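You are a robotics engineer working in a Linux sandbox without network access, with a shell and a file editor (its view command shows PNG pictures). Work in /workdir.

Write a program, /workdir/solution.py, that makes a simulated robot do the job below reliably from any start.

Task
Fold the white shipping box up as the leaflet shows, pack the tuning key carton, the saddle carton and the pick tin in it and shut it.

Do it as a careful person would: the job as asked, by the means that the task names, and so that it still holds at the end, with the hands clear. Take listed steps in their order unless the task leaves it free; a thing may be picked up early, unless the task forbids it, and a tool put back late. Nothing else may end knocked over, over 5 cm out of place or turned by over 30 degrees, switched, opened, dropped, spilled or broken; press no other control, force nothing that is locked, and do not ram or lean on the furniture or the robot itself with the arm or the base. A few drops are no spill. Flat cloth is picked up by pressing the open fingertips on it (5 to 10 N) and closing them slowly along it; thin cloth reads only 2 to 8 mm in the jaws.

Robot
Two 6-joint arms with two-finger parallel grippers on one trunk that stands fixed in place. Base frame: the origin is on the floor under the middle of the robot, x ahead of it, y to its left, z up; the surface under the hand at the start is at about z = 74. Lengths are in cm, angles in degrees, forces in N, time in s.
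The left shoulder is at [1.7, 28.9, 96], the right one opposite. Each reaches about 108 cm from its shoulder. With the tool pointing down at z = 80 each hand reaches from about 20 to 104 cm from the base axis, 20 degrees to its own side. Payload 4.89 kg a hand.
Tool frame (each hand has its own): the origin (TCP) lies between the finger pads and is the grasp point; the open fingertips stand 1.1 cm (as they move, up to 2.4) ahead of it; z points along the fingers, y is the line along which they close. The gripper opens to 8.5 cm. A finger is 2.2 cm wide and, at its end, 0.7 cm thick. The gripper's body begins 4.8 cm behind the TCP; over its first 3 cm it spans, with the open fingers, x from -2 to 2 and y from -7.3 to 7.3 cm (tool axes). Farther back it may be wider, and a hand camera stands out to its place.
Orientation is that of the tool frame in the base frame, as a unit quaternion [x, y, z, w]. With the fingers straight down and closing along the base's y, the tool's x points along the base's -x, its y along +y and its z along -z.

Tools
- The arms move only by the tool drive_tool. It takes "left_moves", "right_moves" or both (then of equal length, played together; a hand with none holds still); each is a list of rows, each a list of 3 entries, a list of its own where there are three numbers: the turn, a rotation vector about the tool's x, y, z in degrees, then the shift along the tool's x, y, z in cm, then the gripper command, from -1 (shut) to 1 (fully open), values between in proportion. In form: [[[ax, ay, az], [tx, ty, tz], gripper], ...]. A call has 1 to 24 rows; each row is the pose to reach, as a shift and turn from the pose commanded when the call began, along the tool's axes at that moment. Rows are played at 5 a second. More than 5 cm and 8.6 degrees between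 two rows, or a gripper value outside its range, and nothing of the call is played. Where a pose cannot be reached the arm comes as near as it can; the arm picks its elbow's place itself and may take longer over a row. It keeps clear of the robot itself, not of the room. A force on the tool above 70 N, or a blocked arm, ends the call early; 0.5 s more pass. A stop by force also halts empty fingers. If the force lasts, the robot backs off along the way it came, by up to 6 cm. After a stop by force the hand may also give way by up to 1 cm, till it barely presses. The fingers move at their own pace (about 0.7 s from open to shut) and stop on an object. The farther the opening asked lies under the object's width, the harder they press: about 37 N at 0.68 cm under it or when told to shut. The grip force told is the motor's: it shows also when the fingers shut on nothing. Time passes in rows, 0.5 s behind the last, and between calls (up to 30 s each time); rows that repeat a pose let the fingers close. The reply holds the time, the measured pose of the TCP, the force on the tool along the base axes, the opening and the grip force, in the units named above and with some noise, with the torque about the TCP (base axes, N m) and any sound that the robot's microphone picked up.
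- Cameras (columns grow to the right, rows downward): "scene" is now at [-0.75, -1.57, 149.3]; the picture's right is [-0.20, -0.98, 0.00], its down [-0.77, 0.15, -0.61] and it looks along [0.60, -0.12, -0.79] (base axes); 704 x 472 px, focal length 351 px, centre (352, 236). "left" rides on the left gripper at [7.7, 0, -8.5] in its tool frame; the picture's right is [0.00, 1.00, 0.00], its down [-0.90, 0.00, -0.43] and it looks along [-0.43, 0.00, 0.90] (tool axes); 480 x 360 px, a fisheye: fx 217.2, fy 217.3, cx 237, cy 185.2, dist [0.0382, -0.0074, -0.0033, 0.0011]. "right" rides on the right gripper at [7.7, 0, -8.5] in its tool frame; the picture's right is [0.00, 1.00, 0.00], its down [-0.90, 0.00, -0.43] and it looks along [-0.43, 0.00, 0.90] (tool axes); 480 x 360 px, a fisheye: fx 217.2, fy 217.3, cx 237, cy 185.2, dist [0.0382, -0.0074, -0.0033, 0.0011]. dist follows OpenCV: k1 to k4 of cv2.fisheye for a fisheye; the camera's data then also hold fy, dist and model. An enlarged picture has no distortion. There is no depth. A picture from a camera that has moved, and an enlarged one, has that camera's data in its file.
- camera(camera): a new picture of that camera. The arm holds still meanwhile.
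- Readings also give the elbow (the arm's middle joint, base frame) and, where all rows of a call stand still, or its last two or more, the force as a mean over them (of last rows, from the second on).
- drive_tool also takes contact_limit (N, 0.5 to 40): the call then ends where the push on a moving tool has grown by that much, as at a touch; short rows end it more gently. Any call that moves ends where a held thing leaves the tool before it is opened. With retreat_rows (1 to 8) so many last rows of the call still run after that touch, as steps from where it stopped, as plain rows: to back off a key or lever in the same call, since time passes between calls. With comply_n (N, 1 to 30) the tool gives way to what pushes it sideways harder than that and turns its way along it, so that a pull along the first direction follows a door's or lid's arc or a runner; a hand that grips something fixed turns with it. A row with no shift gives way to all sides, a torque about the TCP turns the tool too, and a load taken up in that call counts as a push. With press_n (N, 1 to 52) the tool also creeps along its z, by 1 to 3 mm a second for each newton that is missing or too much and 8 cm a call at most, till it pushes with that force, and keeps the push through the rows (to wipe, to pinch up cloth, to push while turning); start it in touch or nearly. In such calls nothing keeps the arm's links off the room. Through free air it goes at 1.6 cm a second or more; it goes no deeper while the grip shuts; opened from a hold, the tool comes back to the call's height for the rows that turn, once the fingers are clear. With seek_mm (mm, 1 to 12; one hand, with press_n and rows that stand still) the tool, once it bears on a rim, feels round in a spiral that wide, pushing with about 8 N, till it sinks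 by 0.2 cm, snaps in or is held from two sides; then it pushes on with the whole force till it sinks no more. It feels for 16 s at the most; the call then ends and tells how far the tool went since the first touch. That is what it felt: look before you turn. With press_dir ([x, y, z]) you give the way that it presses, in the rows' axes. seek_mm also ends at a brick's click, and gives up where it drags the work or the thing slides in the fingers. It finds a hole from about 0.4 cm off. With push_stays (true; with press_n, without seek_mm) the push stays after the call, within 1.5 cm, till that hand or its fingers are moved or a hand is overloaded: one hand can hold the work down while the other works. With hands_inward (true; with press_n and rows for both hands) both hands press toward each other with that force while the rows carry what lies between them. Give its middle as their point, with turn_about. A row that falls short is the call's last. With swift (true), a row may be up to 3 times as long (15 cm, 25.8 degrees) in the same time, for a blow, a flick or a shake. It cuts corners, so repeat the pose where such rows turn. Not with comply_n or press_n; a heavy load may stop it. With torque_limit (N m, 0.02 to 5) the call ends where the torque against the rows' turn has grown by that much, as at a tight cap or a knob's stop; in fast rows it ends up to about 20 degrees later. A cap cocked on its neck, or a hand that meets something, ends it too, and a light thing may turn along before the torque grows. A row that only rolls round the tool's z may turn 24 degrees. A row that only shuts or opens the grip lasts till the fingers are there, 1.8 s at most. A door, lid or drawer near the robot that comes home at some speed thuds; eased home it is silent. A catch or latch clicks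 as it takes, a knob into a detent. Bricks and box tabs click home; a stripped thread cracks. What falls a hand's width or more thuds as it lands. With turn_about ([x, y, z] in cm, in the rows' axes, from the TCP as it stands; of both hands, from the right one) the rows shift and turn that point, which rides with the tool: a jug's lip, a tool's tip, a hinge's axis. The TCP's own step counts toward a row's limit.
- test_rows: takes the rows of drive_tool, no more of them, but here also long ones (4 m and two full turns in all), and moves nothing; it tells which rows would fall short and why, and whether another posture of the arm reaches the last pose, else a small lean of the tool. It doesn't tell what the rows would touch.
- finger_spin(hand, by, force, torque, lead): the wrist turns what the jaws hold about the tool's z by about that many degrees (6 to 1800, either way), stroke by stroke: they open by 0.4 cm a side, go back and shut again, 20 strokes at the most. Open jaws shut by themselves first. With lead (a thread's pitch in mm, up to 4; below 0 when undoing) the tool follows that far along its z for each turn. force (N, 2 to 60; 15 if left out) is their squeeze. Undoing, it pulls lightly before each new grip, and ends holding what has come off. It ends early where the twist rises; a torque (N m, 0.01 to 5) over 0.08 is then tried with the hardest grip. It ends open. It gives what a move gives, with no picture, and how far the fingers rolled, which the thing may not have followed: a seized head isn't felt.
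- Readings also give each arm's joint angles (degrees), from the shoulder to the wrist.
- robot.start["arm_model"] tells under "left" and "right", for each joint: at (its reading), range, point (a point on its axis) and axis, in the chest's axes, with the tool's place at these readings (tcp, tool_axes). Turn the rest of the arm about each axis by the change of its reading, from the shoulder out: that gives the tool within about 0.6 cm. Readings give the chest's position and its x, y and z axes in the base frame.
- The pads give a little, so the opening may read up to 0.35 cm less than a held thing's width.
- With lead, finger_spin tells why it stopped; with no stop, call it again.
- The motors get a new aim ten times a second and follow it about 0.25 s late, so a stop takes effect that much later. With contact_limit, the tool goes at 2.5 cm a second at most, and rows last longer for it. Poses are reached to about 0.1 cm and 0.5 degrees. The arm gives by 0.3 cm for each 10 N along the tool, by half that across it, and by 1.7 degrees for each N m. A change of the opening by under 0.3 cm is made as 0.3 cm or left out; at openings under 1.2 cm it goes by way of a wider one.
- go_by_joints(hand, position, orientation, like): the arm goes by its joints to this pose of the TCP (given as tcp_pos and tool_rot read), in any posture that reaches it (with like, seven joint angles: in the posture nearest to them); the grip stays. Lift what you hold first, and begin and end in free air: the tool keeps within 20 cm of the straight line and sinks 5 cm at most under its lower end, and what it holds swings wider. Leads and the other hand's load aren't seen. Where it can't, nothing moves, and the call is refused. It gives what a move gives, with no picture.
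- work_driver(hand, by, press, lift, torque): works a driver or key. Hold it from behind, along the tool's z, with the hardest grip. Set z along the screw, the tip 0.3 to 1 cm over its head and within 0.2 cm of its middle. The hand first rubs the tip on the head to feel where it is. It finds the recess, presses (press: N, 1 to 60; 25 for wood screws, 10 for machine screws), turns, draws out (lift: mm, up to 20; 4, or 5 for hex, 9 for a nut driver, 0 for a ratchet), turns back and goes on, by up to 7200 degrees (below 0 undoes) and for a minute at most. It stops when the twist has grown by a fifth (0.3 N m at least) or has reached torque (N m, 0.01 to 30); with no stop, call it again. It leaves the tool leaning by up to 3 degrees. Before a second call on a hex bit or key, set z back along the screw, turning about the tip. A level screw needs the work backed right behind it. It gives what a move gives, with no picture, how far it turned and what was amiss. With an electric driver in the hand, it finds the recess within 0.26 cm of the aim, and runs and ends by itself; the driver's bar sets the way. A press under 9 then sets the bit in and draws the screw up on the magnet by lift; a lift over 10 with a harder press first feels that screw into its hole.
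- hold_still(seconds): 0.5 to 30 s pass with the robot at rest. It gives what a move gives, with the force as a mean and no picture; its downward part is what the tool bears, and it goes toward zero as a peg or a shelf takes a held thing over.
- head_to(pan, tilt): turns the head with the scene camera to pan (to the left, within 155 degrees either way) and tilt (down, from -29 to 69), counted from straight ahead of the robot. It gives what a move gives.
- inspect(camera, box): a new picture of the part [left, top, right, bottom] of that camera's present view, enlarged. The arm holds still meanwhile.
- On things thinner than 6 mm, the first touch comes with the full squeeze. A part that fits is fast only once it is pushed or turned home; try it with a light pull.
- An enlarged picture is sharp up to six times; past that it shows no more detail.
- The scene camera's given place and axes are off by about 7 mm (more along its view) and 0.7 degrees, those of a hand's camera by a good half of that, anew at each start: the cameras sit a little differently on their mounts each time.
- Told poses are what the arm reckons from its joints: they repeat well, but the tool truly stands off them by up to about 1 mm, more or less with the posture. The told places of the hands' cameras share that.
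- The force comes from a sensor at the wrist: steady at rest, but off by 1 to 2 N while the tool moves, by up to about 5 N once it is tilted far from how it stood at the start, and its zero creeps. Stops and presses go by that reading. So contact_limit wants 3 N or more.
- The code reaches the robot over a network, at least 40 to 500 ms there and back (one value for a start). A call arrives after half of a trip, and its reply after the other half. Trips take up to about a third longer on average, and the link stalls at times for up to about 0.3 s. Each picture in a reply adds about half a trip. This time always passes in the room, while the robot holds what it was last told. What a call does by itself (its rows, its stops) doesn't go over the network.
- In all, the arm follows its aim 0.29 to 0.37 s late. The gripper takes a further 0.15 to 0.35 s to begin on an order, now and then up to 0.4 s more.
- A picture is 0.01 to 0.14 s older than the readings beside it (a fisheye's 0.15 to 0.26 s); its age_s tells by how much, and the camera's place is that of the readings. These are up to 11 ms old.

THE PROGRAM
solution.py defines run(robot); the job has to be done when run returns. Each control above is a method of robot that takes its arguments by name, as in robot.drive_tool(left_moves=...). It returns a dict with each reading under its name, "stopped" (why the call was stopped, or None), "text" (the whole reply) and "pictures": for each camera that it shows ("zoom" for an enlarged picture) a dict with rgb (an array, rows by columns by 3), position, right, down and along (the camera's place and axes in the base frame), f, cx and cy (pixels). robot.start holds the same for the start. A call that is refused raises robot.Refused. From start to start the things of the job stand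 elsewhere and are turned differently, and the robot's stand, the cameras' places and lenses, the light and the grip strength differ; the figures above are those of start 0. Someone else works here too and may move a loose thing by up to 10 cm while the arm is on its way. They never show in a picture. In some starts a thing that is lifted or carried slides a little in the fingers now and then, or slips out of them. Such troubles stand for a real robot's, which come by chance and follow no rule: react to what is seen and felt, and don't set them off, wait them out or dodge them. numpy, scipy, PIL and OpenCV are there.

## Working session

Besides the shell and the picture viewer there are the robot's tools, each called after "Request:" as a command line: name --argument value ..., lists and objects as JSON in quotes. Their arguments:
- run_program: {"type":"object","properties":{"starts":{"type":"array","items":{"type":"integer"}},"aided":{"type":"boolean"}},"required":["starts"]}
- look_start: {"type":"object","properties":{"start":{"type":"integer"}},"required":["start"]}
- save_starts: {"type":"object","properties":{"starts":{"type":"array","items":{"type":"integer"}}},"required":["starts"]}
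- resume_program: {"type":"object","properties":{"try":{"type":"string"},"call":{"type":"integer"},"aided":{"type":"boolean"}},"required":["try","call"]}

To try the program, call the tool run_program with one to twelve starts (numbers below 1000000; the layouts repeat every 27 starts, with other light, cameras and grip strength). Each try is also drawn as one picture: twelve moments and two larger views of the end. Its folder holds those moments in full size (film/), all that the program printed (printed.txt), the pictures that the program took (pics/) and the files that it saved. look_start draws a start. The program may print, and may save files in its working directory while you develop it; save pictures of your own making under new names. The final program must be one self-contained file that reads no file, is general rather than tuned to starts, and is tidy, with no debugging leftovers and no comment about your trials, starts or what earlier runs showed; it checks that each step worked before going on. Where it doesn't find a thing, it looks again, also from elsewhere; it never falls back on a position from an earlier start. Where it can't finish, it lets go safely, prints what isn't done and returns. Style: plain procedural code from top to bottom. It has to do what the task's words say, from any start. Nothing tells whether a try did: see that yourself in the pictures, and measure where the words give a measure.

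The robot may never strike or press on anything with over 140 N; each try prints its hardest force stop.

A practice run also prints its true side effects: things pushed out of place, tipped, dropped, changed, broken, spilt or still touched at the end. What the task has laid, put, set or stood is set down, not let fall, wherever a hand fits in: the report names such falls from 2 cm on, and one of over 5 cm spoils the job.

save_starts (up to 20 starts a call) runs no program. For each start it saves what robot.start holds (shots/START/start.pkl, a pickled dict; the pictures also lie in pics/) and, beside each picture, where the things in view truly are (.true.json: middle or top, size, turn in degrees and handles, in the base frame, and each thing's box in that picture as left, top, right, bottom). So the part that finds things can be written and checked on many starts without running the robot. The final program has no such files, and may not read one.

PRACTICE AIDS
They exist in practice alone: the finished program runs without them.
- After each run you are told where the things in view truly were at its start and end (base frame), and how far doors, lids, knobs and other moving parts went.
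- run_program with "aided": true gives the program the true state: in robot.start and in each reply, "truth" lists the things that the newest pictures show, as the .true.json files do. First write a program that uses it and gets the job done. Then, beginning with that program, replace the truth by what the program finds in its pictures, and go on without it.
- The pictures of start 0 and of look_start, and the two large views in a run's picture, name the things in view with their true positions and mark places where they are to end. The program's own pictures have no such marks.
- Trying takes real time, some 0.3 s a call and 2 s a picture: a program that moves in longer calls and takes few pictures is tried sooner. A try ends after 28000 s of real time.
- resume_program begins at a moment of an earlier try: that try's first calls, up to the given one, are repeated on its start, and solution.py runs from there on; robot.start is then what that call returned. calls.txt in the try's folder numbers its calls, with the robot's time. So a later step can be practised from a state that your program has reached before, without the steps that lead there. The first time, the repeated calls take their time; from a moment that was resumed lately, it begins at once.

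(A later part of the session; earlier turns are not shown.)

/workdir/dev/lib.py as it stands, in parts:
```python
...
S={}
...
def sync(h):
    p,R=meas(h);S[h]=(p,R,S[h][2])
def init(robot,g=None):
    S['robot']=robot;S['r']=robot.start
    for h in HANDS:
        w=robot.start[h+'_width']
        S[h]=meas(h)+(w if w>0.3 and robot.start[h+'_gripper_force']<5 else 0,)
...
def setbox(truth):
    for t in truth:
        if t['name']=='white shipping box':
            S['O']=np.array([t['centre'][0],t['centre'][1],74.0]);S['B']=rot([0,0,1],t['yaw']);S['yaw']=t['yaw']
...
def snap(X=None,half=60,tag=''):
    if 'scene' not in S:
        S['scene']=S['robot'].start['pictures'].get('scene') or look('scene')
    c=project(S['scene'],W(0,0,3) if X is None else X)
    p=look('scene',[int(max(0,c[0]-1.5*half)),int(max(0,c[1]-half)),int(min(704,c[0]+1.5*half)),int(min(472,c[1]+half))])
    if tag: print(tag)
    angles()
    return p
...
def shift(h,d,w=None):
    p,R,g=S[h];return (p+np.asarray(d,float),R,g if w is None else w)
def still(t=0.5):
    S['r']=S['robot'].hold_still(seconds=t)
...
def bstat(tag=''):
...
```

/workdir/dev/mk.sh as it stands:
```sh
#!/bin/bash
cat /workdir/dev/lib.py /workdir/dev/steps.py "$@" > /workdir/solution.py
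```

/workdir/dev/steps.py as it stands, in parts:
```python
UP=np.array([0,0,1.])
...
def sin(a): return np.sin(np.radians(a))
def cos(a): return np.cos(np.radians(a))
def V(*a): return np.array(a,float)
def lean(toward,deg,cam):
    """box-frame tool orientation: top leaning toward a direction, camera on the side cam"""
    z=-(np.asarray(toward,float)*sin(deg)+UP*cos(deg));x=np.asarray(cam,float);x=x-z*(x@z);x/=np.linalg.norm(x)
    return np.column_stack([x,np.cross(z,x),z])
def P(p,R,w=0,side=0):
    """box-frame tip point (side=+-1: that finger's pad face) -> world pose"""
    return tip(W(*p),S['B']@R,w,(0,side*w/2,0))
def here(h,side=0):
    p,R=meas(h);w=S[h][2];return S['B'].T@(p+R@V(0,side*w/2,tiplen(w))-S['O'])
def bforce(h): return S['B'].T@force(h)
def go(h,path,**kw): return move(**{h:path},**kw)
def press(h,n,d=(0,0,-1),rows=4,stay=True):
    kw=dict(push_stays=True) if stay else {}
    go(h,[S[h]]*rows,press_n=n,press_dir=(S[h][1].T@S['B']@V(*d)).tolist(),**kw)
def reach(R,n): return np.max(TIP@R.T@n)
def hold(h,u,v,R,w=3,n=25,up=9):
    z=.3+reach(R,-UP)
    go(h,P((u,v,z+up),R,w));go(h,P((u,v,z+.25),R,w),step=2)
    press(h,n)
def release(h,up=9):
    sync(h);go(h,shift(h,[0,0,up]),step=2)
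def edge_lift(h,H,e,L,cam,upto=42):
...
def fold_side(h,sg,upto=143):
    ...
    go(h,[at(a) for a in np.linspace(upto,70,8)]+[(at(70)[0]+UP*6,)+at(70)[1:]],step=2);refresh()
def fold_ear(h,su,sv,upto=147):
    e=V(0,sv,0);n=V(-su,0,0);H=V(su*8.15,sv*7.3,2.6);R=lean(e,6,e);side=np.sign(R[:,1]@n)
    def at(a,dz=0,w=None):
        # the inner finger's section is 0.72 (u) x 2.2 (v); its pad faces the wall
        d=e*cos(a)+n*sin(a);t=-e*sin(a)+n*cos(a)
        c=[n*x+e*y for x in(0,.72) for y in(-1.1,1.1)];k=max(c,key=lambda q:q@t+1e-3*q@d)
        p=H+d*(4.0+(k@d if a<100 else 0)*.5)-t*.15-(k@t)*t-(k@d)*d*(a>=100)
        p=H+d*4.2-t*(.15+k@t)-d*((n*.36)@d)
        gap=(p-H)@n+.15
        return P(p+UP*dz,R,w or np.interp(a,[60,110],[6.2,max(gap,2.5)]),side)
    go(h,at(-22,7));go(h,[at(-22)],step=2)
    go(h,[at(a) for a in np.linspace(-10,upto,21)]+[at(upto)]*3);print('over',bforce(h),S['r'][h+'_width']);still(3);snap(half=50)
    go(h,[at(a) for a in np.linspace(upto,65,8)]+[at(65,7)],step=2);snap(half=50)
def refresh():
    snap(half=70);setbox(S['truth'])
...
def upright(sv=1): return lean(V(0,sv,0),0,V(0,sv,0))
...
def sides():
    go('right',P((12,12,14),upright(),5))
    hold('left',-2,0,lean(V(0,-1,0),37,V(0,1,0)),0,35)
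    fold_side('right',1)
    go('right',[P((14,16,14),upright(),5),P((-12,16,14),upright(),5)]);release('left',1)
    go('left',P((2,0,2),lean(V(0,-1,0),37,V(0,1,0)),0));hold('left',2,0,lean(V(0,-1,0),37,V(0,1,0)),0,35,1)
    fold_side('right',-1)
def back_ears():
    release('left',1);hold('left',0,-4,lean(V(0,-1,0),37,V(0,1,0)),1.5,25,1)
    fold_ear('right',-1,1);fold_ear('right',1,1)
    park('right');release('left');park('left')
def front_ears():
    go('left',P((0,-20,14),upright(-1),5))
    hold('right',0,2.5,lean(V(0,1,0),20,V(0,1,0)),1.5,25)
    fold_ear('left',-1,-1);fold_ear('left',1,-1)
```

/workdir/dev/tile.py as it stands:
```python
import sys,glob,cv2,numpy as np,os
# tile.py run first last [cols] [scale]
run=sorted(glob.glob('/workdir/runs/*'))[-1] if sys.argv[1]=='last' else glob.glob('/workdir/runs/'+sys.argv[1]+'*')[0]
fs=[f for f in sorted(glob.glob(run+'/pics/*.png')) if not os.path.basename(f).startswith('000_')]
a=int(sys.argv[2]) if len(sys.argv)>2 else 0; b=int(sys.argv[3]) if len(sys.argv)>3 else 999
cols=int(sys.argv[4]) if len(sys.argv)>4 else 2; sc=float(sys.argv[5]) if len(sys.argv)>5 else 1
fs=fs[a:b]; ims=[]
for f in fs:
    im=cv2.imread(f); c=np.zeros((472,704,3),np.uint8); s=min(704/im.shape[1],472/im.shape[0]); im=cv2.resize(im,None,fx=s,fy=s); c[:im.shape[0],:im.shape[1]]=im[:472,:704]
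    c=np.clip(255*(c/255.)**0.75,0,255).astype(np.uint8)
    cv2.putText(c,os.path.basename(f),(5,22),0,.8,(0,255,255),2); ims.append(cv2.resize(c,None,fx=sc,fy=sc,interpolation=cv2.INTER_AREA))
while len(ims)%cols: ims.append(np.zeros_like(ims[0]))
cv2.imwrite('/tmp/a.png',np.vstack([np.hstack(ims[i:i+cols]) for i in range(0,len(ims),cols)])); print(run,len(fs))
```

View /tmp/a.png

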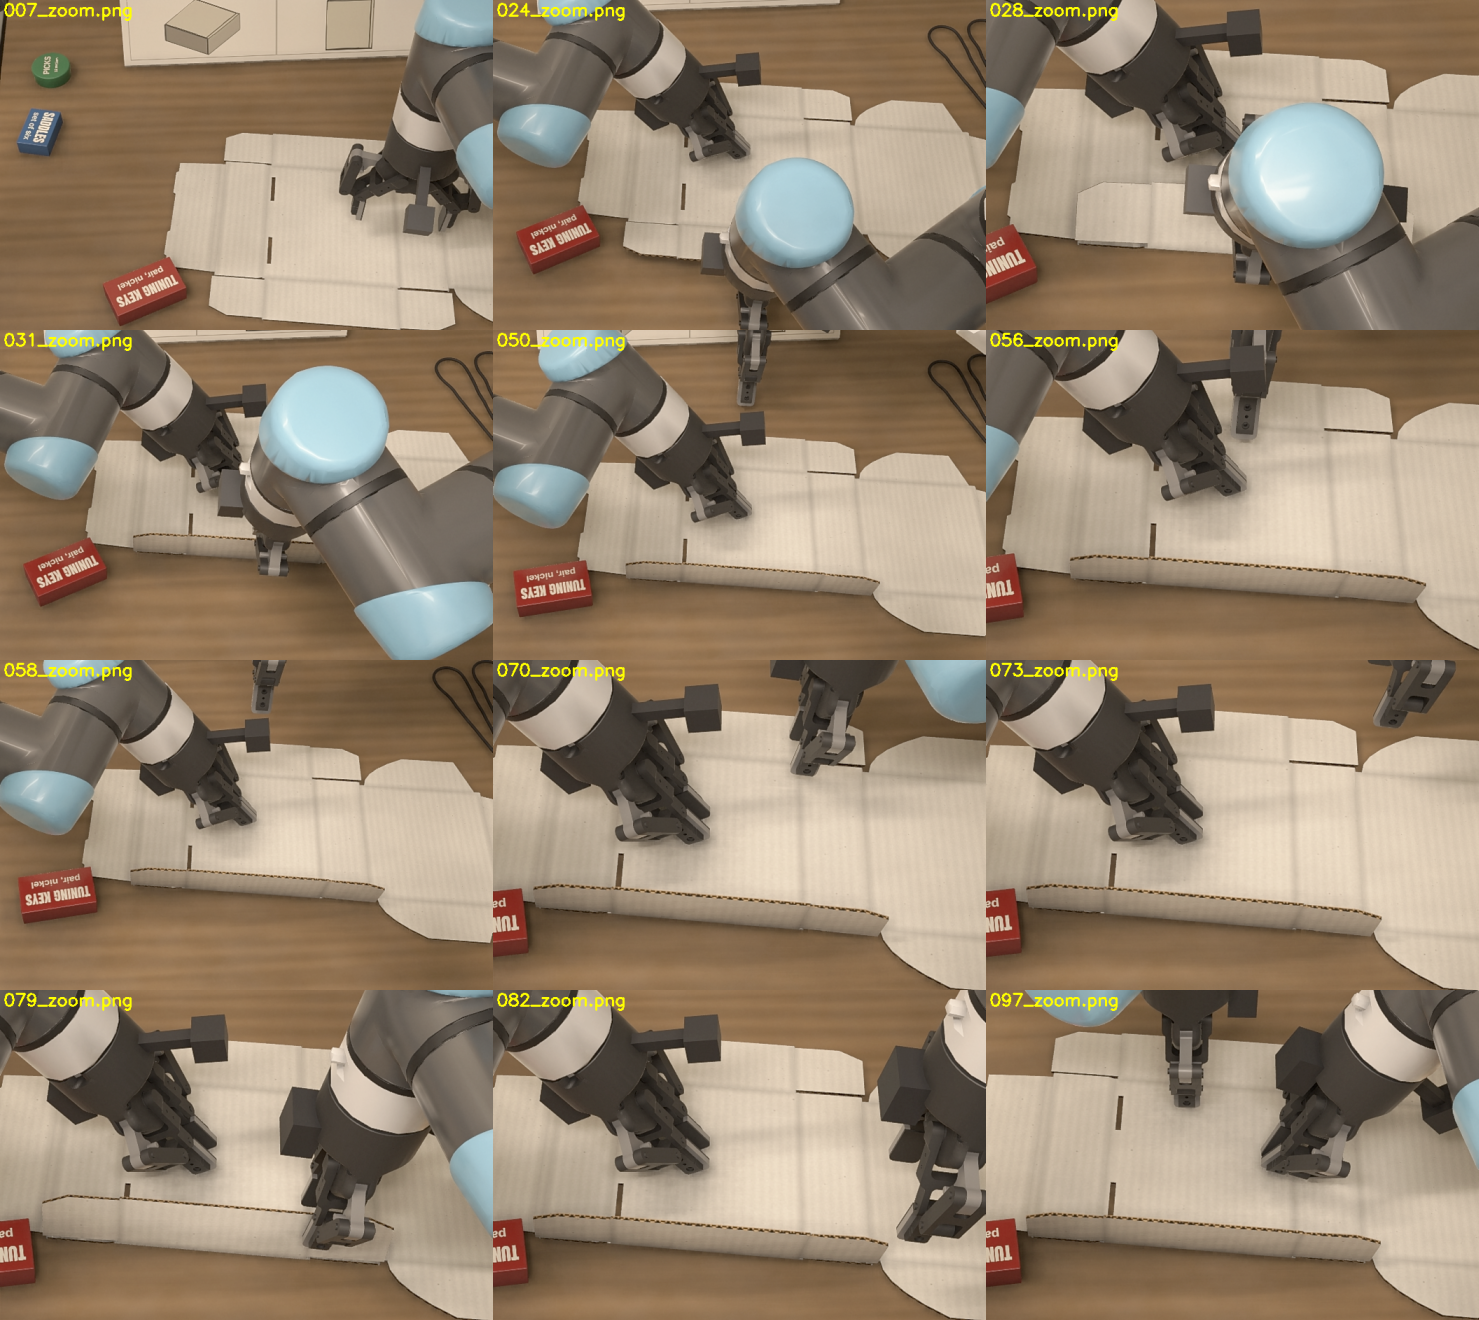

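```bash
cd /workdir && python3 - <<'E'
s=open('dev/steps.py').read()
s=s.replace("""def release(h,up=9):
    sync(h);go(h,shift(h,[0,0,up]),step=2)""","""def release(h,up=9):
    sync(h);go(h,[shift(h,[0,0,up])]*2,step=2);sync(h)""")
s=s.replace("""    press(h,n)
def release""","""    press(h,n);print('hold',here(h),bforce(h))
def release""")
s=s.replace("release('left',1)\n    go('left',P((2,0,2),lean(V(0,-1,0),37,V(0,1,0)),0));hold('left',2,0,lean(V(0,-1,0),37,V(0,1,0)),0,35,1)","release('left',3)\n    hold('left',2,0,lean(V(0,-1,0),37,V(0,1,0)),0,35,2)")
s=s.replace("release('left',1);hold('left',0,-4,lean(V(0,-1,0),37,V(0,1,0)),1.5,25,1)","release('left',3);hold('left',0,-4,lean(V(0,-1,0),37,V(0,1,0)),1.5,25,2)")
open('dev/steps.py','w').write(s)
E
cat > dev/e.py <<'E'
DRY=False
def run(robot):
    init(robot);setbox(robot.start['truth']);S['left']=S['left'][:2]+(0,);S['right']=S['right'][:2]+(0,)
    go('right',[P((14,16,14),upright(),5),P((-12,16,14),upright(),5)]);bstat();release('left',3);bstat()
    hold('left',2,0,lean(V(0,-1,0),37,V(0,1,0)),0,35,2)
    fold_side('right',-1)
    back_ears();front_ears();bstat()
E
dev/mk.sh dev/e.py
```

```text
(no output)
```

Request:
resume_program --try "016_start1" --call 24 --aided true

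```text
start 1: the program ran to its end; ended at 188 s after 59 calls; force stops 0; side effects: po box is still touched; picture: runs/017_start1/film.png
truly, at the start (base frame, cm): white shipping box middle [58.8, -9.7, 74.1], turned 172.0 degrees; tuning key carton middle [43.0, 4.2, 75.2], turned 114.0 degrees; white shipping box inside top [58.8, -9.9, 74.3], turned 172.0 degrees; saddle carton middle [67.4, 16.8, 75.0], turned 165.0 degrees; pick tin middle [78.7, 15.8, 74.9], turned -1.0 degrees; folded yellow t-shirt middle [55.2, 35.5, 77.1], turned -89.0 degrees; folded yellow t-shirt middle [55.5, 35.9, 75.0], turned -91.0 degrees; white shipping box inner wall middle [61.0, 6.4, 74.1], turned to -0.0 degrees (shut 90.0, open 0.0); white shipping box wall top middle [60.6, 3.5, 74.1], turned to -0.0 degrees (shut 90.0, open 0.0); white shipping box back wall middle [57.5, -19.9, 74.1], turned to -0.0 degrees (shut 90.0, open 0.0); white shipping box right back ear middle [46.8, -18.4, 74.1], turned to 0.0 degrees (shut 90.0, open 0.0); white shipping box front wall middle [60.2, 0.5, 74.1], turned to -0.0 degrees (shut 90.0, open 0.0); white shipping box right front ear middle [49.5, 1.9, 74.1], turned to -0.0 degrees (shut 90.0, open 0.0); white shipping box lid middle [56.2, -29.6, 74.1], turned to 0.0 degrees (shut 90.0, open 0.0); white shipping box right lid wing middle [46.5, -28.7, 74.1], turned to 0.0 degrees (shut 90.0, open 0.0); white shipping box right side middle [48.1, -8.3, 74.1], turned to -0.0 degrees (shut 90.0, open 0.0)
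truly, at the end (base frame, cm): white shipping box middle [51.2, -17.5, 74.1], turned 164.0 degrees; tuning key carton middle [42.6, 4.3, 75.2], turned 111.0 degrees; white shipping box inside top [51.2, -17.6, 74.3], turned 164.0 degrees; saddle carton middle [67.4, 16.8, 75.0], turned 165.0 degrees; pick tin middle [78.7, 15.8, 74.9], turned -1.0 degrees; white shipping box back wall middle [48.4, -27.4, 74.2], turned to 0.0 degrees (shut 90.0, open 0.0); white shipping box right front ear middle [45.8, -5.3, 76.8], turned to 1.3 degrees (shut 90.0, open 0.0); white shipping box left side middle [59.5, -19.8, 76.8], turned to 80.6 degrees (shut 90.0, open 0.0); white shipping box right side middle [43.0, -15.1, 76.8], turned to 80.4 degrees (shut 90.0, open 0.0); white shipping box left back ear middle [56.6, -29.7, 76.8], turned to 1.3 degrees (shut 90.0, open 0.0); white shipping box right back ear middle [40.3, -25.0, 76.8], turned to 2.6 degrees (shut 90.0, open 0.0); white shipping box front wall middle [54.1, -7.5, 74.1], turned to -0.0 degrees (shut 90.0, open 0.0); white shipping box wall top middle [54.9, -4.7, 74.2], turned to 0.5 degrees (shut 90.0, open 0.0); white shipping box lid middle [45.7, -36.8, 74.2], turned to -0.0 degrees (shut 90.0, open 0.0); white shipping box inner wall middle [55.7, -1.8, 74.2], turned to 0.1 degrees (shut 90.0, open 0.0); white shipping box left front ear middle [62.2, -9.9, 76.8], turned to 1.3 degrees (shut 90.0, open 0.0)
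truly, parts that move: white shipping box inner wall turns from 90 (shut) to 0 (open) degrees: -0 at the start, -0 to 0.1 on the way, 0.1 at the end; white shipping box wall top turns from 90 (shut) to 0 (open) degrees: -0 at the start, -0 to 0.6 on the way, 0.5 at the end; white shipping box back wall turns from 90 (shut) to 0 (open) degrees: -0 at the start, -6.4 to -0 on the way, 0 at the end; white shipping box right back ear turns from 90 (shut) to 0 (open) degrees: 0 at the start, -7.4 to 10.6 on the way, 2.6 at the end; white shipping box front wall turns from 90 (shut) to 0 (open) degrees: -0 at the start, -0 to 2 on the way, -0 at the end; white shipping box right front ear turns from 90 (shut) to 0 (open) degrees: -0 at the start, -7.4 to 1.3 on the way, 1.3 at the end; white shipping box lid turns from 90 (shut) to 0 (open) degrees: 0 at the start, 0 to 4 on the way, -0 at the end; white shipping box right lid wing turns from 90 (shut) to 0 (open) degrees: 0 at the start, 0 to 0.1 on the way, 0.1 at the end
 | l tip[-1.78 -0.15  0.88] F[-2.6 -3.5 35.7] w0.0 | r tip[-11.97  16.07  14.04] F[ 0.5  0.3 -0.1] w5.1  
 | l tip[-1.35 -0.03  2.13] F[ 0.9 -0.9 -0.5] w0.0 | r tip[-11.99  16.08  14.04] F[0.2 0.3 0.3] w5.1  
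hold [ 2.04 -0.02  0.9 ] [ 8.12 -3.44 33.1 ]
edge 0.067061169061883 4.8760824139792 [-9.82 -1.33  0.3 ]
lifted [-11.49   1.22   4.4 ]
    box [50.9, -18.0, 74.1] yaw 170.0 tilt 0 left side=17 right side=80 
over [-6.69 -1.79  5.3 ]
    box [50.9, -18.0, 74.1] yaw 170.0 tilt 0 left side=141 right side=80 left back ear=-12 left front ear=-12 
    box [50.9, -18.0, 74.1] yaw 170.0 tilt 0 right side=80 left side=82 
hold [ 0.01 -3.99  0.89] [ 5.54 -2.07 24.3 ]
over [-1.49  2.68  2.9 ] 3.12
    box [50.9, -18.0, 74.1] yaw 170.0 tilt 0 left side=135 left front ear=-1 right side=80 
    box [50.9, -18.0, 74.1] yaw 170.0 tilt 0 left back ear=1 left front ear=-1 left side=82 right side=80 
over [ 7.53 18.9  -0.3 ] 3.41
    box [51.0, -16.2, 74.4] yaw 161.0 tilt 2 right back ear=11 front wall=2 back wall=-6 right side=126 right front ear=-2 left side=82 left front ear=-1 lid=4 
    box [51.0, -16.7, 74.1] yaw 162.0 tilt 0 right back ear=7 right side=80 left side=82 right front ear=-1 left front ear=-1 
hold [0.17 2.48 0.64] [ 4.64 -0.4  24.  ]
over [-0.88 -0.76 -0.6 ] 2.95
    box [50.9, -16.7, 74.1] yaw 163.0 tilt 0 left side=99 left front ear=2 left back ear=1 right side=80 right back ear=7 right front ear=-1 
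    box [50.9, -16.7, 74.1] yaw 163.0 tilt 0 left front ear=2 left side=82 left back ear=1 right side=80 right back ear=7 right front ear=-1 
over [ 2.64 -2.28  1.5 ] 3.05
    box [51.1, -17.6, 74.1] yaw 165.0 tilt 0 right side=134 left side=81 left back ear=1 left front ear=1 
    box [51.2, -17.5, 74.1] yaw 164.0 tilt 0 right front ear=1 left side=81 right side=80 left back ear=1 right back ear=3 left front ear=1 
 | l tip[  8.2  -10.33   9.62] F[ 0.   0.  -1.1] w5.9 | r tip[0.01 2.67 0.67] F[ 1.3  6.2 26.1] w1.6
```

```bash
cd /workdir && python3 dev/tile.py last 0 12 3 0.7
```

```text
/workdir/runs/017_start1 12
```

View /tmp/a.png

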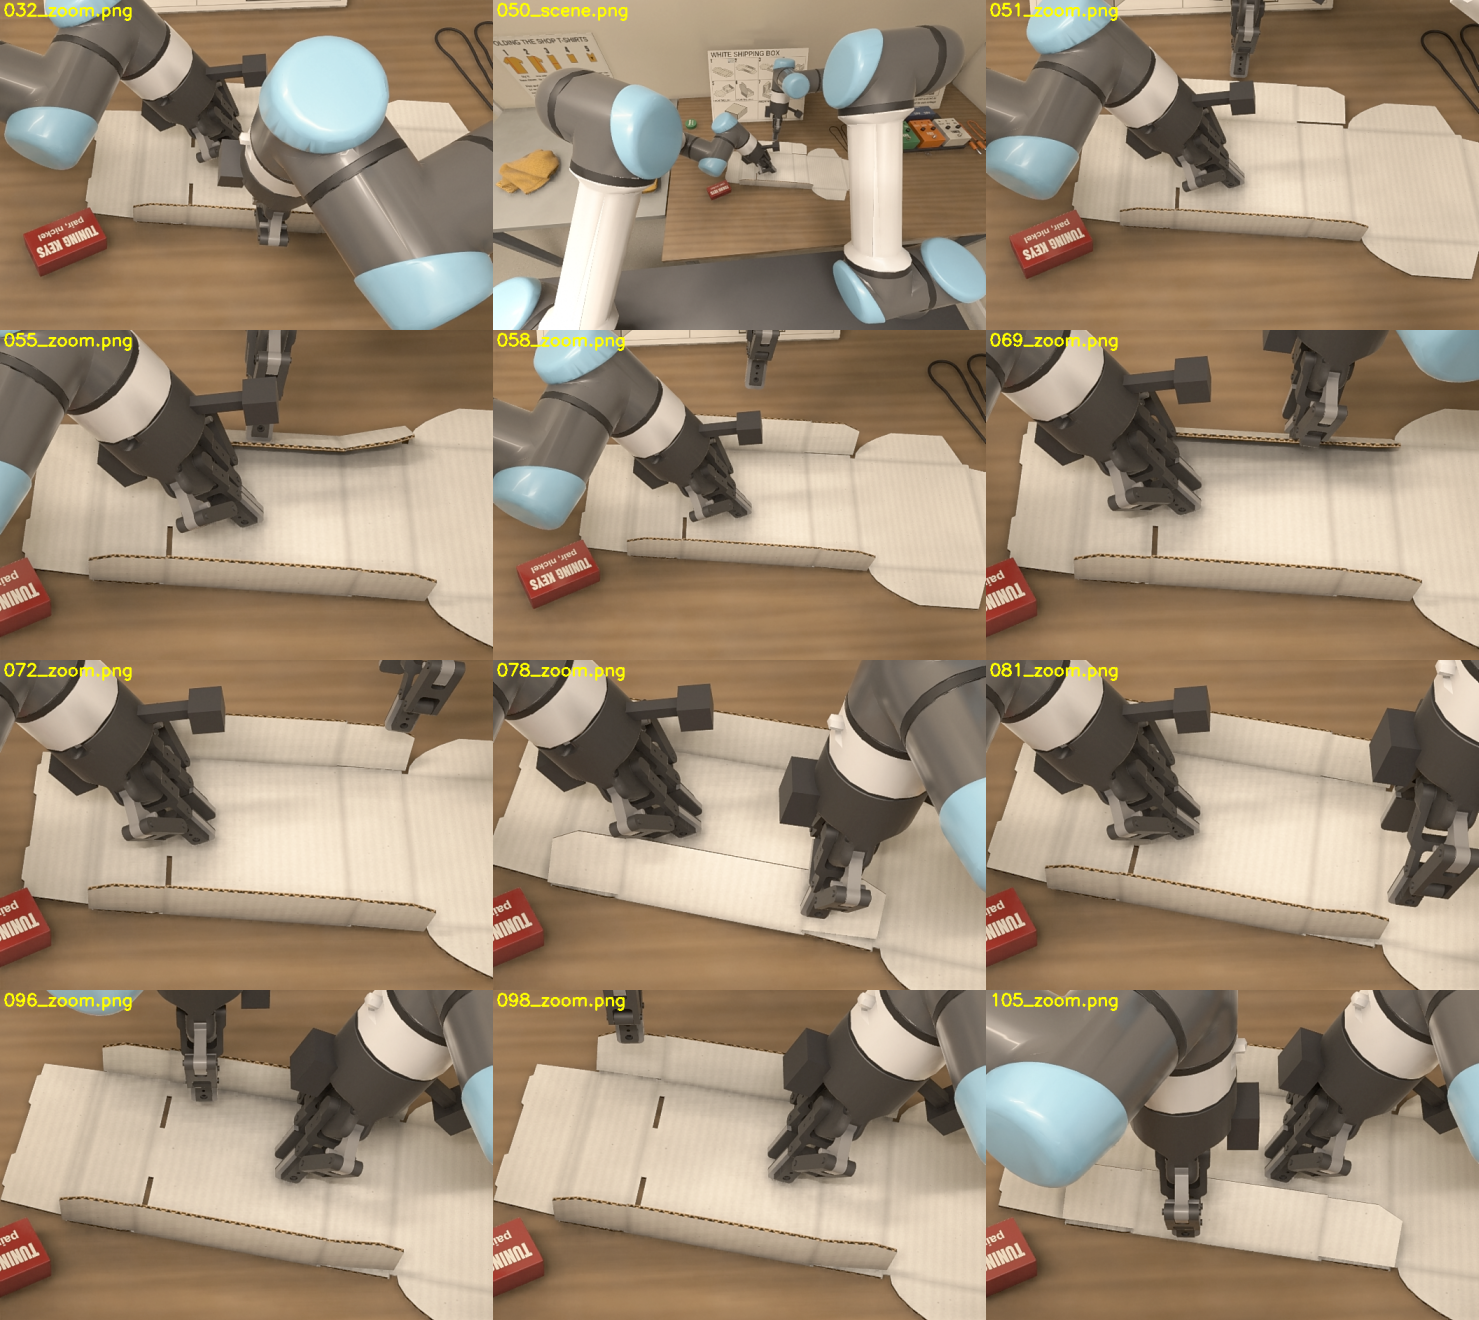

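```bash
cd /workdir && ls runs runs/015*; for r in 013 014 015; do echo == $r; cat runs/$r*/printed.txt | cut -c1-220; done
```

```text
runs:
001_start0
004_start1
005_start1
006_start1
007_start1
008_start1
009_start1
010_start1
011_start1
012_start1
013_start1
014_start1
015_start1
016_start1
017_start1

runs/015_start1:
calls.txt
film
film.png
pics
printed.txt
solution.py
== 013
    box [51.4, -14.7, 74.1] yaw 167.0 tilt 0 left side=55 right side=54 
110 over [3.29 0.86 0.1 ] [7.68 1.49 4.31]
    box [51.4, -14.7, 74.1] yaw 168.0 tilt 0 right side=110 left side=55 
    box [51.4, -14.7, 74.1] yaw 168.0 tilt 0 right side=60 left side=55 
110 over [ 3.76  1.07 -0.4 ] [7.6  1.47 4.27]
    box [51.4, -14.7, 74.1] yaw 168.0 tilt 0 right side=111 left side=55 
waited [2.14 1.42 1.3 ]
    box [51.5, -14.7, 74.1] yaw 168.0 tilt 0 right side=65 left side=55 
130 over [3.17 0.94 0.2 ] [6.09 1.45 3.71]
    box [51.5, -14.7, 74.1] yaw 168.0 tilt 0 right side=130 left side=55 
    box [51.5, -14.7, 74.1] yaw 168.0 tilt 0 right side=71 left side=55 
150 over [10.14  1.42  6.6 ] [5.12 1.49 2.68]
    box [51.5, -14.8, 74.1] yaw 168.0 tilt 0 right side=146 left side=55 right back ear=-25 right front ear=-25 
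    box [51.6, -14.8, 74.1] yaw 168.0 tilt 0 right side=80 left side=55 right back ear=-10 right front ear=-10 
172 over [10.35  2.29 15.4 ] [4.44 1.48 1.56]
    box [51.6, -14.8, 74.1] yaw 168.0 tilt 0 right side=161 right back ear=-78 left side=55 right front ear=-78 
    box [51.6, -14.8, 74.1] yaw 168.0 tilt 0 right side=89 left side=55 right back ear=-39 right front ear=-39 
    box [51.6, -14.8, 74.1] yaw 168.0 tilt 0 right side=89 left side=55 right back ear=-39 right front ear=-39 
== 014
    box [51.4, -14.7, 74.1] yaw 167.0 tilt 0 left side=55 right side=54 
135 over [3.53 0.71 1.2 ] [5.81 1.46 3.5 ]
    box [51.4, -14.7, 74.1] yaw 168.0 tilt 0 right side=135 left side=55 
waited 0 [3.53 0.71 1.2 ]
    box [51.4, -14.7, 74.1] yaw 168.0 tilt 0 right side=71 left side=55 
135 over [3.43 1.61 1.6 ] [5.77 1.48 3.43]
    box [51.4, -14.7, 74.1] yaw 168.0 tilt 0 right side=135 left side=55 right back ear=-2 right front ear=-2 
waited 0 [3.43 1.61 1.6 ]
    box [51.4, -14.7, 74.1] yaw 168.0 tilt 0 right side=76 left side=55 right back ear=-1 right front ear=-1 
135 over [3.59 0.01 1.3 ] [5.8  1.47 3.4 ]
    box [51.5, -14.7, 74.1] yaw 168.0 tilt 0 right side=135 left side=55 right back ear=-1 right front ear=-2 
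waited 15 [1.95 0.45 1.5 ]
    box [51.5, -14.7, 74.1] yaw 168.0 tilt 0 right side=80 left side=55 right back ear=-1 right front ear=-1 
135 over [2.65 0.51 0.8 ] [5.78 1.46 3.39]
    box [51.5, -14.7, 74.1] yaw 168.0 tilt 0 right side=135 left side=55 right back ear=-1 right front ear=-1 
waited 30 [0.97 1.56 2.  ]
    box [51.6, -14.8, 74.1] yaw 168.0 tilt 0 right side=80 left side=55 right back ear=-1 right front ear=-1 
135 over [2.19 1.63 0.7 ] [5.77 1.47 3.4 ]
    box [51.6, -14.8, 74.1] yaw 168.0 tilt 0 right side=134 left side=55 right back ear=-1 right front ear=-1 
waited 60 [1.19 1.51 1.6 ]
    box [51.6, -14.8, 74.1] yaw 168.0 tilt 0 right side=80 left side=55 right back ear=-1 right front ear=-1 
135 over [2.56 0.49 0.5 ] [5.77 1.46 3.41]
    box [51.6, -14.8, 74.1] yaw 168.0 tilt 0 right side=134 left side=55 right back ear=-1 right front ear=-1 
waited 120 [1.77 1.23 1.3 ]
    box [51.6, -14.8, 74.1] yaw 168.0 tilt 0 right side=80 left side=55 right back ear=-1 right front ear=-1 
    box [51.6, -14.8, 74.1] yaw 168.0 tilt 0 right side=80 left side=55 right back ear=-1 right front ear=-1 
over [1.28 1.12 0.  ]
    box [51.6, -14.8, 74.1] yaw 168.0 tilt 0 right back ear=95 left side=55 right side=82 right front ear=-1 
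    box [51.6, -14.8, 74.1] yaw 168.0 tilt 0 right back ear=48 left side=55 right side=79 right front ear=-1 
over [0.71 0.47 0.3 ]
    box [51.6, -14.8, 74.1] yaw 168.0 tilt 0 right back ear=135 right side=77 left side=55 right front ear=-1 
    box [51.6, -14.8, 74.1] yaw 168.0 tilt 0 right back ear=71 left side=55 right side=76 right front ear=-1 
over [ 0.34  0.28 -0.1 ]
    box [51.6, -14.8, 74.1] yaw 168.0 tilt 0 right back ear=161 right side=71 left side=55 right front ear=-1 
    box [51.6, -14.8, 74.1] yaw 168.0 tilt 0 right back ear=66 left side=55 right side=64 right front ear=-1 
== 015
    box [59.0, -12.8, 74.2] yaw 173.0 tilt 0 
vert 20 F [ 0.3  6.2 15.8] hand [ 0.19 -3.82 -0.07] box [ 0.2 -3.1  0. ]
    box [56.8, -12.3, 74.2] yaw 169.0 tilt 0 
pad corner F [2.2 0.2 5.1] hand [-3.83  0.12 -0.1 ] box [-2.2  0.5  0. ]
    box [60.2, -12.3, 74.2] yaw 169.0 tilt 0 
lean30 F [-4.1 -0.7  7.4] hand [ 3.88 -0.02  0.  ] box [3.4 0.  0. ]
    box [60.2, -11.1, 74.2] yaw 169.0 tilt 0 
vert 3 F [ 0.3 -1.5  3.2] hand [-0.01  4.01  0.  ] box [0.  1.2 0. ]
    box [60.3, -14.2, 74.2] yaw 169.0 tilt 0 
vert 8 slow F [-0.7  3.3  6. ] hand [ 0.   -3.87 -0.04] box [ 0.1 -3.1  0. ]
    box [60.4, -11.8, 74.2] yaw 169.0 tilt 0 
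vert 8 shut F [ 0.7 -3.2  6.6] hand [0.08 2.91 0.03] box [0.1 2.4 0. ]
```

```bash
cd /workdir && sed -n '/^def run/,$p' runs/014_start1/solution.py
```

```text
def run(robot):
    init(robot);S['left']=S['left'][:2]+(3,);S['O']=V(51.4,-14.7,74);S['B']=rot(UP,167)
    release('left',8)
    go('right',[P((-12,10,16),lean(V(0,1,0),0,V(0,1,0)),0),P((14,10,16),lean(V(0,1,0),0,V(0,1,0)),0)])
    hold('left',-2,0,lean(V(0,-1,0),40,V(0,1,0)),w=0);refresh()
    e=V(1,0,0);H=(8.15,0,.15);R=lean(e,15,e)
    go('right',P((14,3,10),R))
    def fold(a0,a1,wait):
        pts=tip_path(H,e,UP,5.3,R,np.linspace(a0,a1,16),1.3)
        go('right',[P(p+V(0,1.5,0),R) for p in pts]+[P(pts[-1]+V(0,1.5,0),R)]*2);print(a1,'over',bforce('right'),here('right'));snap(half=50)
        for i in range(wait): still(15)
        print('waited',wait*15,bforce('right'))
        go('right',[P(p+V(0,1.5,0),R) for p in pts[::-1]]);snap(half=50)
    fold(45,135,0);fold(45,135,0);fold(45,135,1);fold(45,135,2);fold(45,135,4);fold(45,135,8)
    still(30);snap(half=50)
    go('right',P((14,3,10),R))
    e=V(0,1,0);n=V(-1,0,0);H=V(8.15,7.3,1.3)
    def at(a): 
        t=-e*sin(a)+n*cos(a);R=lean(-t,12,rot(UP,a*.5)@V(1,0,0)) if a<90 else lean(V(0,1,0),12,rot(UP,a*.5)@V(1,0,0))
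        return P(H+(e*cos(a)+n*sin(a))*4.3-t*(.15+reach(R,t)),R)
    p=at(-20);go('right',[(p[0]+UP*7,)+p[1:],p],step=2)
    for a in (90,130,160):
        go('right',[at(b) for b in np.linspace(0,a,20)]);print('over',bforce('right'));snap(half=50)
        go('right',[at(b) for b in np.linspace(a,0,20)]);snap(half=50)
```

```bash
cd /workdir && sed -n 22,56p runs/017_start1/calls.txt | tr '\n' ';'; python3 - <<'E'
s=open('dev/steps.py').read()
a=s.index('def fold_ear');b=s.index('def refresh')
s=s[:a]+'''def fold_ear(h,su,sv,upto=145):
    e=V(0,sv,0);n=V(-su,0,0);H=V(su*8.15,sv*7.3,.8);R=lean(e,15,V(1,0,0))
    def at(a,dz=0):
        d=e*cos(a)+n*sin(a);t=-e*sin(a)+n*cos(a)
        return P(H+d*4.2-t*(.15+reach(R,t))+UP*dz,R)
    go(h,at(-28,7));go(h,[at(-28)],step=2)
    go(h,[at(a) for a in np.linspace(-10,upto,21)]+[at(upto)]*3);print('over',bforce(h));still(3);snap(half=50)
    go(h,[at(a) for a in np.linspace(upto,55,8)]+[at(55,7)],step=2);snap(half=50)
'''+s[b:]
s=s.replace("""    release('left',3);hold('left',0,-4""","""    go('right',[P((-12,14,12),lean(V(0,1,0),15,V(1,0,0)))])
    release('left',3);hold('left',0,-4""")
s=s.replace("go('left',P((0,-20,14),upright(-1),5))","go('left',P((-10,-14,12),lean(V(0,-1,0),15,V(1,0,0))))")
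s=s.replace("hold('right',0,2.5,lean(V(0,1,0),20,V(0,1,0)),1.5,25)","hold('right',0,3,lean(V(0,1,0),30,V(0,1,0)),1.5,25)")
open('dev/steps.py','w').write(s)
E
cat > dev/e.py <<'E'
DRY=False
def run(robot):
    init(robot);setbox(robot.start['truth']);S['left']=S['left'][:2]+(0,);S['right']=S['right'][:2]+(0,)
    if DRY: sides()
    back_ears();front_ears();bstat()
E
dev/mk.sh dev/e.py; python3 dev/dry.py 51 -18 170
```

```text
22 49.7 s inspect;23 52.9 s drive_tool;24 53.0 s inspect;25 57.2 s drive_tool;26 58.6 s drive_tool;27 59.6 s drive_tool;28 60.7 s drive_tool;29 62.3 s drive_tool;30 64.1 s drive_tool;31 65.7 s drive_tool;32 67.6 s drive_tool;33 68.6 s drive_tool;34 71.0 s drive_tool;35 76.2 s drive_tool;36 78.5 s drive_tool;37 80.6 s drive_tool;38 80.7 s camera;39 81.0 s inspect;40 86.6 s drive_tool;41 91.3 s hold_still;42 91.4 s inspect;43 95.5 s drive_tool;44 95.6 s inspect;45 97.1 s drive_tool;46 99.0 s drive_tool;47 100.0 s drive_tool;48 101.6 s drive_tool;49 103.0 s drive_tool;50 104.6 s drive_tool;51 110.2 s drive_tool;52 113.9 s hold_still;53 114.0 s inspect;54 117.4 s drive_tool;55 117.7 s inspect;56 119.8 s drive_tool;(51.0, -18.0, 170.0) t=163 calls=57
```

Request:
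resume_program --try "017_start1" --call 44 --aided true

```text
start 1: the program ran to its end; ended at 187 s after 41 calls; force stops 0; side effects: po box is still touched; picture: runs/018_start1/film.png
truly, at the start (base frame, cm): white shipping box middle [58.8, -9.7, 74.1], turned 172.0 degrees; tuning key carton middle [43.0, 4.2, 75.2], turned 114.0 degrees; white shipping box inside top [58.8, -9.9, 74.3], turned 172.0 degrees; saddle carton middle [67.4, 16.8, 75.0], turned 165.0 degrees; pick tin middle [78.7, 15.8, 74.9], turned -1.0 degrees; folded yellow t-shirt middle [55.2, 35.5, 77.1], turned -89.0 degrees; folded yellow t-shirt middle [55.5, 35.9, 75.0], turned -91.0 degrees; white shipping box inner wall middle [61.0, 6.4, 74.1], turned to -0.0 degrees (shut 90.0, open 0.0); white shipping box wall top middle [60.6, 3.5, 74.1], turned to -0.0 degrees (shut 90.0, open 0.0); white shipping box back wall middle [57.5, -19.9, 74.1], turned to -0.0 degrees (shut 90.0, open 0.0); white shipping box right back ear middle [46.8, -18.4, 74.1], turned to 0.0 degrees (shut 90.0, open 0.0); white shipping box front wall middle [60.2, 0.5, 74.1], turned to -0.0 degrees (shut 90.0, open 0.0); white shipping box right front ear middle [49.5, 1.9, 74.1], turned to -0.0 degrees (shut 90.0, open 0.0); white shipping box lid middle [56.2, -29.6, 74.1], turned to 0.0 degrees (shut 90.0, open 0.0); white shipping box right lid wing middle [46.5, -28.7, 74.1], turned to 0.0 degrees (shut 90.0, open 0.0); white shipping box right side middle [48.1, -8.3, 74.1], turned to -0.0 degrees (shut 90.0, open 0.0)
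truly, at the end (base frame, cm): white shipping box middle [51.0, -18.0, 74.1], turned 171.0 degrees; tuning key carton middle [42.6, 4.3, 75.2], turned 111.0 degrees; white shipping box inside top [50.9, -18.2, 74.3], turned 171.0 degrees; white shipping box back wall middle [49.3, -28.2, 74.1], turned to 0.0 degrees (shut 90.0, open 0.0); white shipping box left back ear middle [55.4, -26.5, 77.3], turned to 84.0 degrees (shut 90.0, open 0.0); white shipping box right back ear middle [43.8, -25.1, 77.3], turned to 73.9 degrees (shut 90.0, open 0.0); white shipping box right front ear middle [46.5, -9.6, 77.3], turned to 83.9 degrees (shut 90.0, open 0.0); white shipping box left side middle [59.5, -19.4, 76.8], turned to 79.2 degrees (shut 90.0, open 0.0); white shipping box right side middle [42.4, -16.6, 76.8], turned to 78.6 degrees (shut 90.0, open 0.0); white shipping box front wall middle [52.6, -7.8, 74.2], turned to -0.0 degrees (shut 90.0, open 0.0); white shipping box wall top middle [53.1, -4.9, 74.2], turned to 0.0 degrees (shut 90.0, open 0.0); white shipping box inner wall middle [53.6, -2.0, 74.2], turned to 0.0 degrees (shut 90.0, open 0.0); white shipping box left front ear middle [57.9, -11.5, 77.3], turned to 84.5 degrees (shut 90.0, open 0.0); white shipping box lid middle [47.7, -37.9, 74.1], turned to -0.0 degrees (shut 90.0, open 0.0); white shipping box left lid wing middle [57.2, -39.8, 74.2], turned to 0.0 degrees (shut 90.0, open 0.0); white shipping box right lid wing middle [38.1, -36.6, 74.2], turned to 0.0 degrees (shut 90.0, open 0.0)
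truly, parts that move: white shipping box inner wall turns from 90 (shut) to 0 (open) degrees: -0 at the start, -0 to -0 on the way, 0 at the end; white shipping box wall top turns from 90 (shut) to 0 (open) degrees: -0 at the start, -0 to -0 on the way, 0 at the end; white shipping box back wall turns from 90 (shut) to 0 (open) degrees: -0 at the start, -0 to -0 on the way, 0 at the end; white shipping box right back ear turns from 90 (shut) to 0 (open) degrees: 0 at the start, -0.9 to 146.4 on the way, 73.9 at the end; white shipping box front wall turns from 90 (shut) to 0 (open) degrees: -0 at the start, -0 to -0 on the way, -0 at the end; white shipping box right front ear turns from 90 (shut) to 0 (open) degrees: -0 at the start, -0.9 to 145.2 on the way, 83.9 at the end; white shipping box lid turns from 90 (shut) to 0 (open) degrees: 0 at the start, 0 to 0 on the way, -0 at the end; white shipping box right lid wing turns from 90 (shut) to 0 (open) degrees: 0 at the start, 0 to 0 on the way, 0 at the end
hold [-0.07 -3.99  0.88] [ 5.51 -1.87 24.6 ]
over [ 1.97  0.35 -0.3 ]
    box [50.9, -18.0, 74.1] yaw 171.0 tilt 0 left back ear=145 left side=82 right side=80 
    box [50.9, -18.0, 74.1] yaw 171.0 tilt 0 left back ear=84 left side=78 right side=80 
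over [ 0.31  0.56 -0.4 ]
    box [50.9, -18.0, 74.1] yaw 171.0 tilt 0 right back ear=146 right side=80 left side=78 left back ear=84 
    box [50.9, -18.0, 74.1] yaw 171.0 tilt 0 right back ear=74 left side=78 right side=75 left back ear=84 
hold [-0.13  2.99  0.8 ] [ 4.42 -1.45 22.6 ]
over [ 1.75 -0.71 -0.3 ]
    box [51.0, -18.0, 74.1] yaw 171.0 tilt 0 left front ear=146 left side=81 left back ear=84 right back ear=74 right side=75 
    box [51.0, -18.0, 74.1] yaw 171.0 tilt 0 left back ear=84 right back ear=74 left front ear=84 left side=79 right side=75 
over [-0.42 -1.09  0.2 ]
    box [51.0, -18.0, 74.1] yaw 171.0 tilt 0 right front ear=145 right side=80 left back ear=84 right back ear=74 left side=79 left front ear=84 
    box [51.0, -18.0, 74.1] yaw 171.0 tilt 0 left back ear=84 right back ear=74 right front ear=84 left side=79 right side=79 left front ear=84 
 | l tip[  5.24 -10.57   7.88] F[ 0.5 -0.5 -1.2] w0.0 | r tip[-0.16  3.    0.8 ] F[ 4.  -1.2 25.5] w1.4
```

```bash
cd /workdir
tail -3 runs/018_start1/calls.txt; python3 - <<'E'
s=open('dev/steps.py').read()
s+='''
def front_wall(h='left'):
    e=V(0,-1,0);R=lean(e,5,V(1,0,0));w=5;side=np.sign(R[:,1]@e)
    def at(s,z): return P((0,-7.65-s,z),R,w,side)
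    go(h,at(11.8,9));go(h,at(11.8,.45),step=2)
    go(h,at(11.8,-.5),step=.12,contact_limit=3);z0=here(h,side)[2]-.02
    go(h,at(11.2,z0))
    press(h,5,-e,6,False);s0=-7.65-here(h,side)[1]
    print('edge',z0,s0,bforce(h))
    pts=[(0.03,0),(.08,.5),(.18,1),(.35,1.5),(.6,2.1),(1,2.8),(1.7,3.8),(2.7,4.9),(3.5,5.7),(5,7),(6.5,8),(8,8.6),(10,9.1),(12.3,9.1)]
    go(h,[at(s0-d,z0+z) for d,z in pts[:7]],step=.3);print(bforce(h));snap(half=50)
    go(h,[at(s0-d,z0+z) for d,z in pts[7:]],step=.8);print(bforce(h));still(2);snap(half=50)
    go(h,[at(s0-d,z0+z) for d,z in pts[:7:-1]]+[at(9,6.5),at(10,14)],step=2);snap(half=50)
def roll_over(h='left'):
    e=V(0,-1,0)
    def pose(s,z,lam,w):
        R=lean(e,lam,V(1,0,0));return P((0,-7.65-s,z),R,w,-np.sign(R[:,1]@e))
    def at(f):
        r=np.interp(f,[0,90,180],[3.6,3.0,3.2]);lam=np.interp(f,[0,60,90,170],[15,25,25,0])
        d=V(-sin(f),cos(f));t=V(-cos(f),-sin(f));a=V(sin(lam),cos(lam));b=V(-cos(lam),sin(lam))
        k=max((a*0,b*.3,b*.72+a*.6),key=lambda q:q@t)
        p=V(-.66*sin(f/2),5.47+.66*cos(f/2))+d*r-t*.15-k
        w=4.2 if f<85 else (.25-p[0])/cos(lam)
        return pose(p[0],p[1],lam,w)
    go(h,[pose(11,14,15,4.2),pose(11,6.5,15,4.2)],step=3)
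    go(h,[pose(6,7,15,4.2),pose(2.5,8.5,15,4.2)]+[at(f) for f in range(0,61,10)],step=1.2);print(bforce(h));snap(half=50)
    for a,b in((60,95),(95,130),(130,175)):
        go(h,[at(f) for f in np.linspace(a,b,10)]);print(b,bforce(h),S['r'][h+'_width']);snap(half=50)
    go(h,[pose(-.68,2.3,0,.7)]*4);bstat();snap(half=50)
    go(h,[pose(-1.6,2.3,0,2.6)]*3+[pose(-1.6,10,0,2.6)],step=2);bstat();snap(half=50)
'''
open('dev/steps.py','w').write(s)
E
cat > dev/e.py <<'E'
DRY=False
def run(robot):
    init(robot);refresh();S['left']=S['left'][:2]+(0,);S['right']=S['right'][:2]+(1.5,)
    if DRY: sides();back_ears();front_ears()
    front_wall();roll_over();bstat()
E
dev/mk.sh dev/e.py; python3 dev/dry.py 51 -18 170
```

```text
83 183.0 s inspect
84 186.3 s drive_tool
85 186.4 s inspectTraceback (most recent call last):
  File "/workdir/dev/dry.py", line 85, in <module>
    with contextlib.redirect_stdout(io.StringIO()): solution.run(d)
                                                    ~~~~~~~~~~~~^^^
  File "/workdir/solution.py", line 232, in run
    init(robot);refresh();S['left']=S['left'][:2]+(0,);S['right']=S['right'][:2]+(1.5,)
                ~~~~~~~^^
  File "/workdir/solution.py", line 172, in refresh
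    snap(half=70);setbox(S['truth'])
    ~~~~^^^^^^^^^
  File "/workdir/solution.py", line 88, in snap
    c=project(S['scene'],W(0,0,3) if X is None else X)
                         ~^^^^^^^
  File "/workdir/solution.py", line 75, in W
    def W(u,v,z): return S['O']+S['B']@np.array([u,v,z],float)
                         ~^^^^^
KeyError: 'O'
```

```bash
cd /workdir && sed -i "s/init(robot);refresh();/init(robot);setbox(robot.start['truth']);/" dev/e.py && dev/mk.sh dev/e.py; python3 dev/dry.py 51 -18 170
```

```text
(51.0, -18.0, 170.0) t=203 calls=72
```

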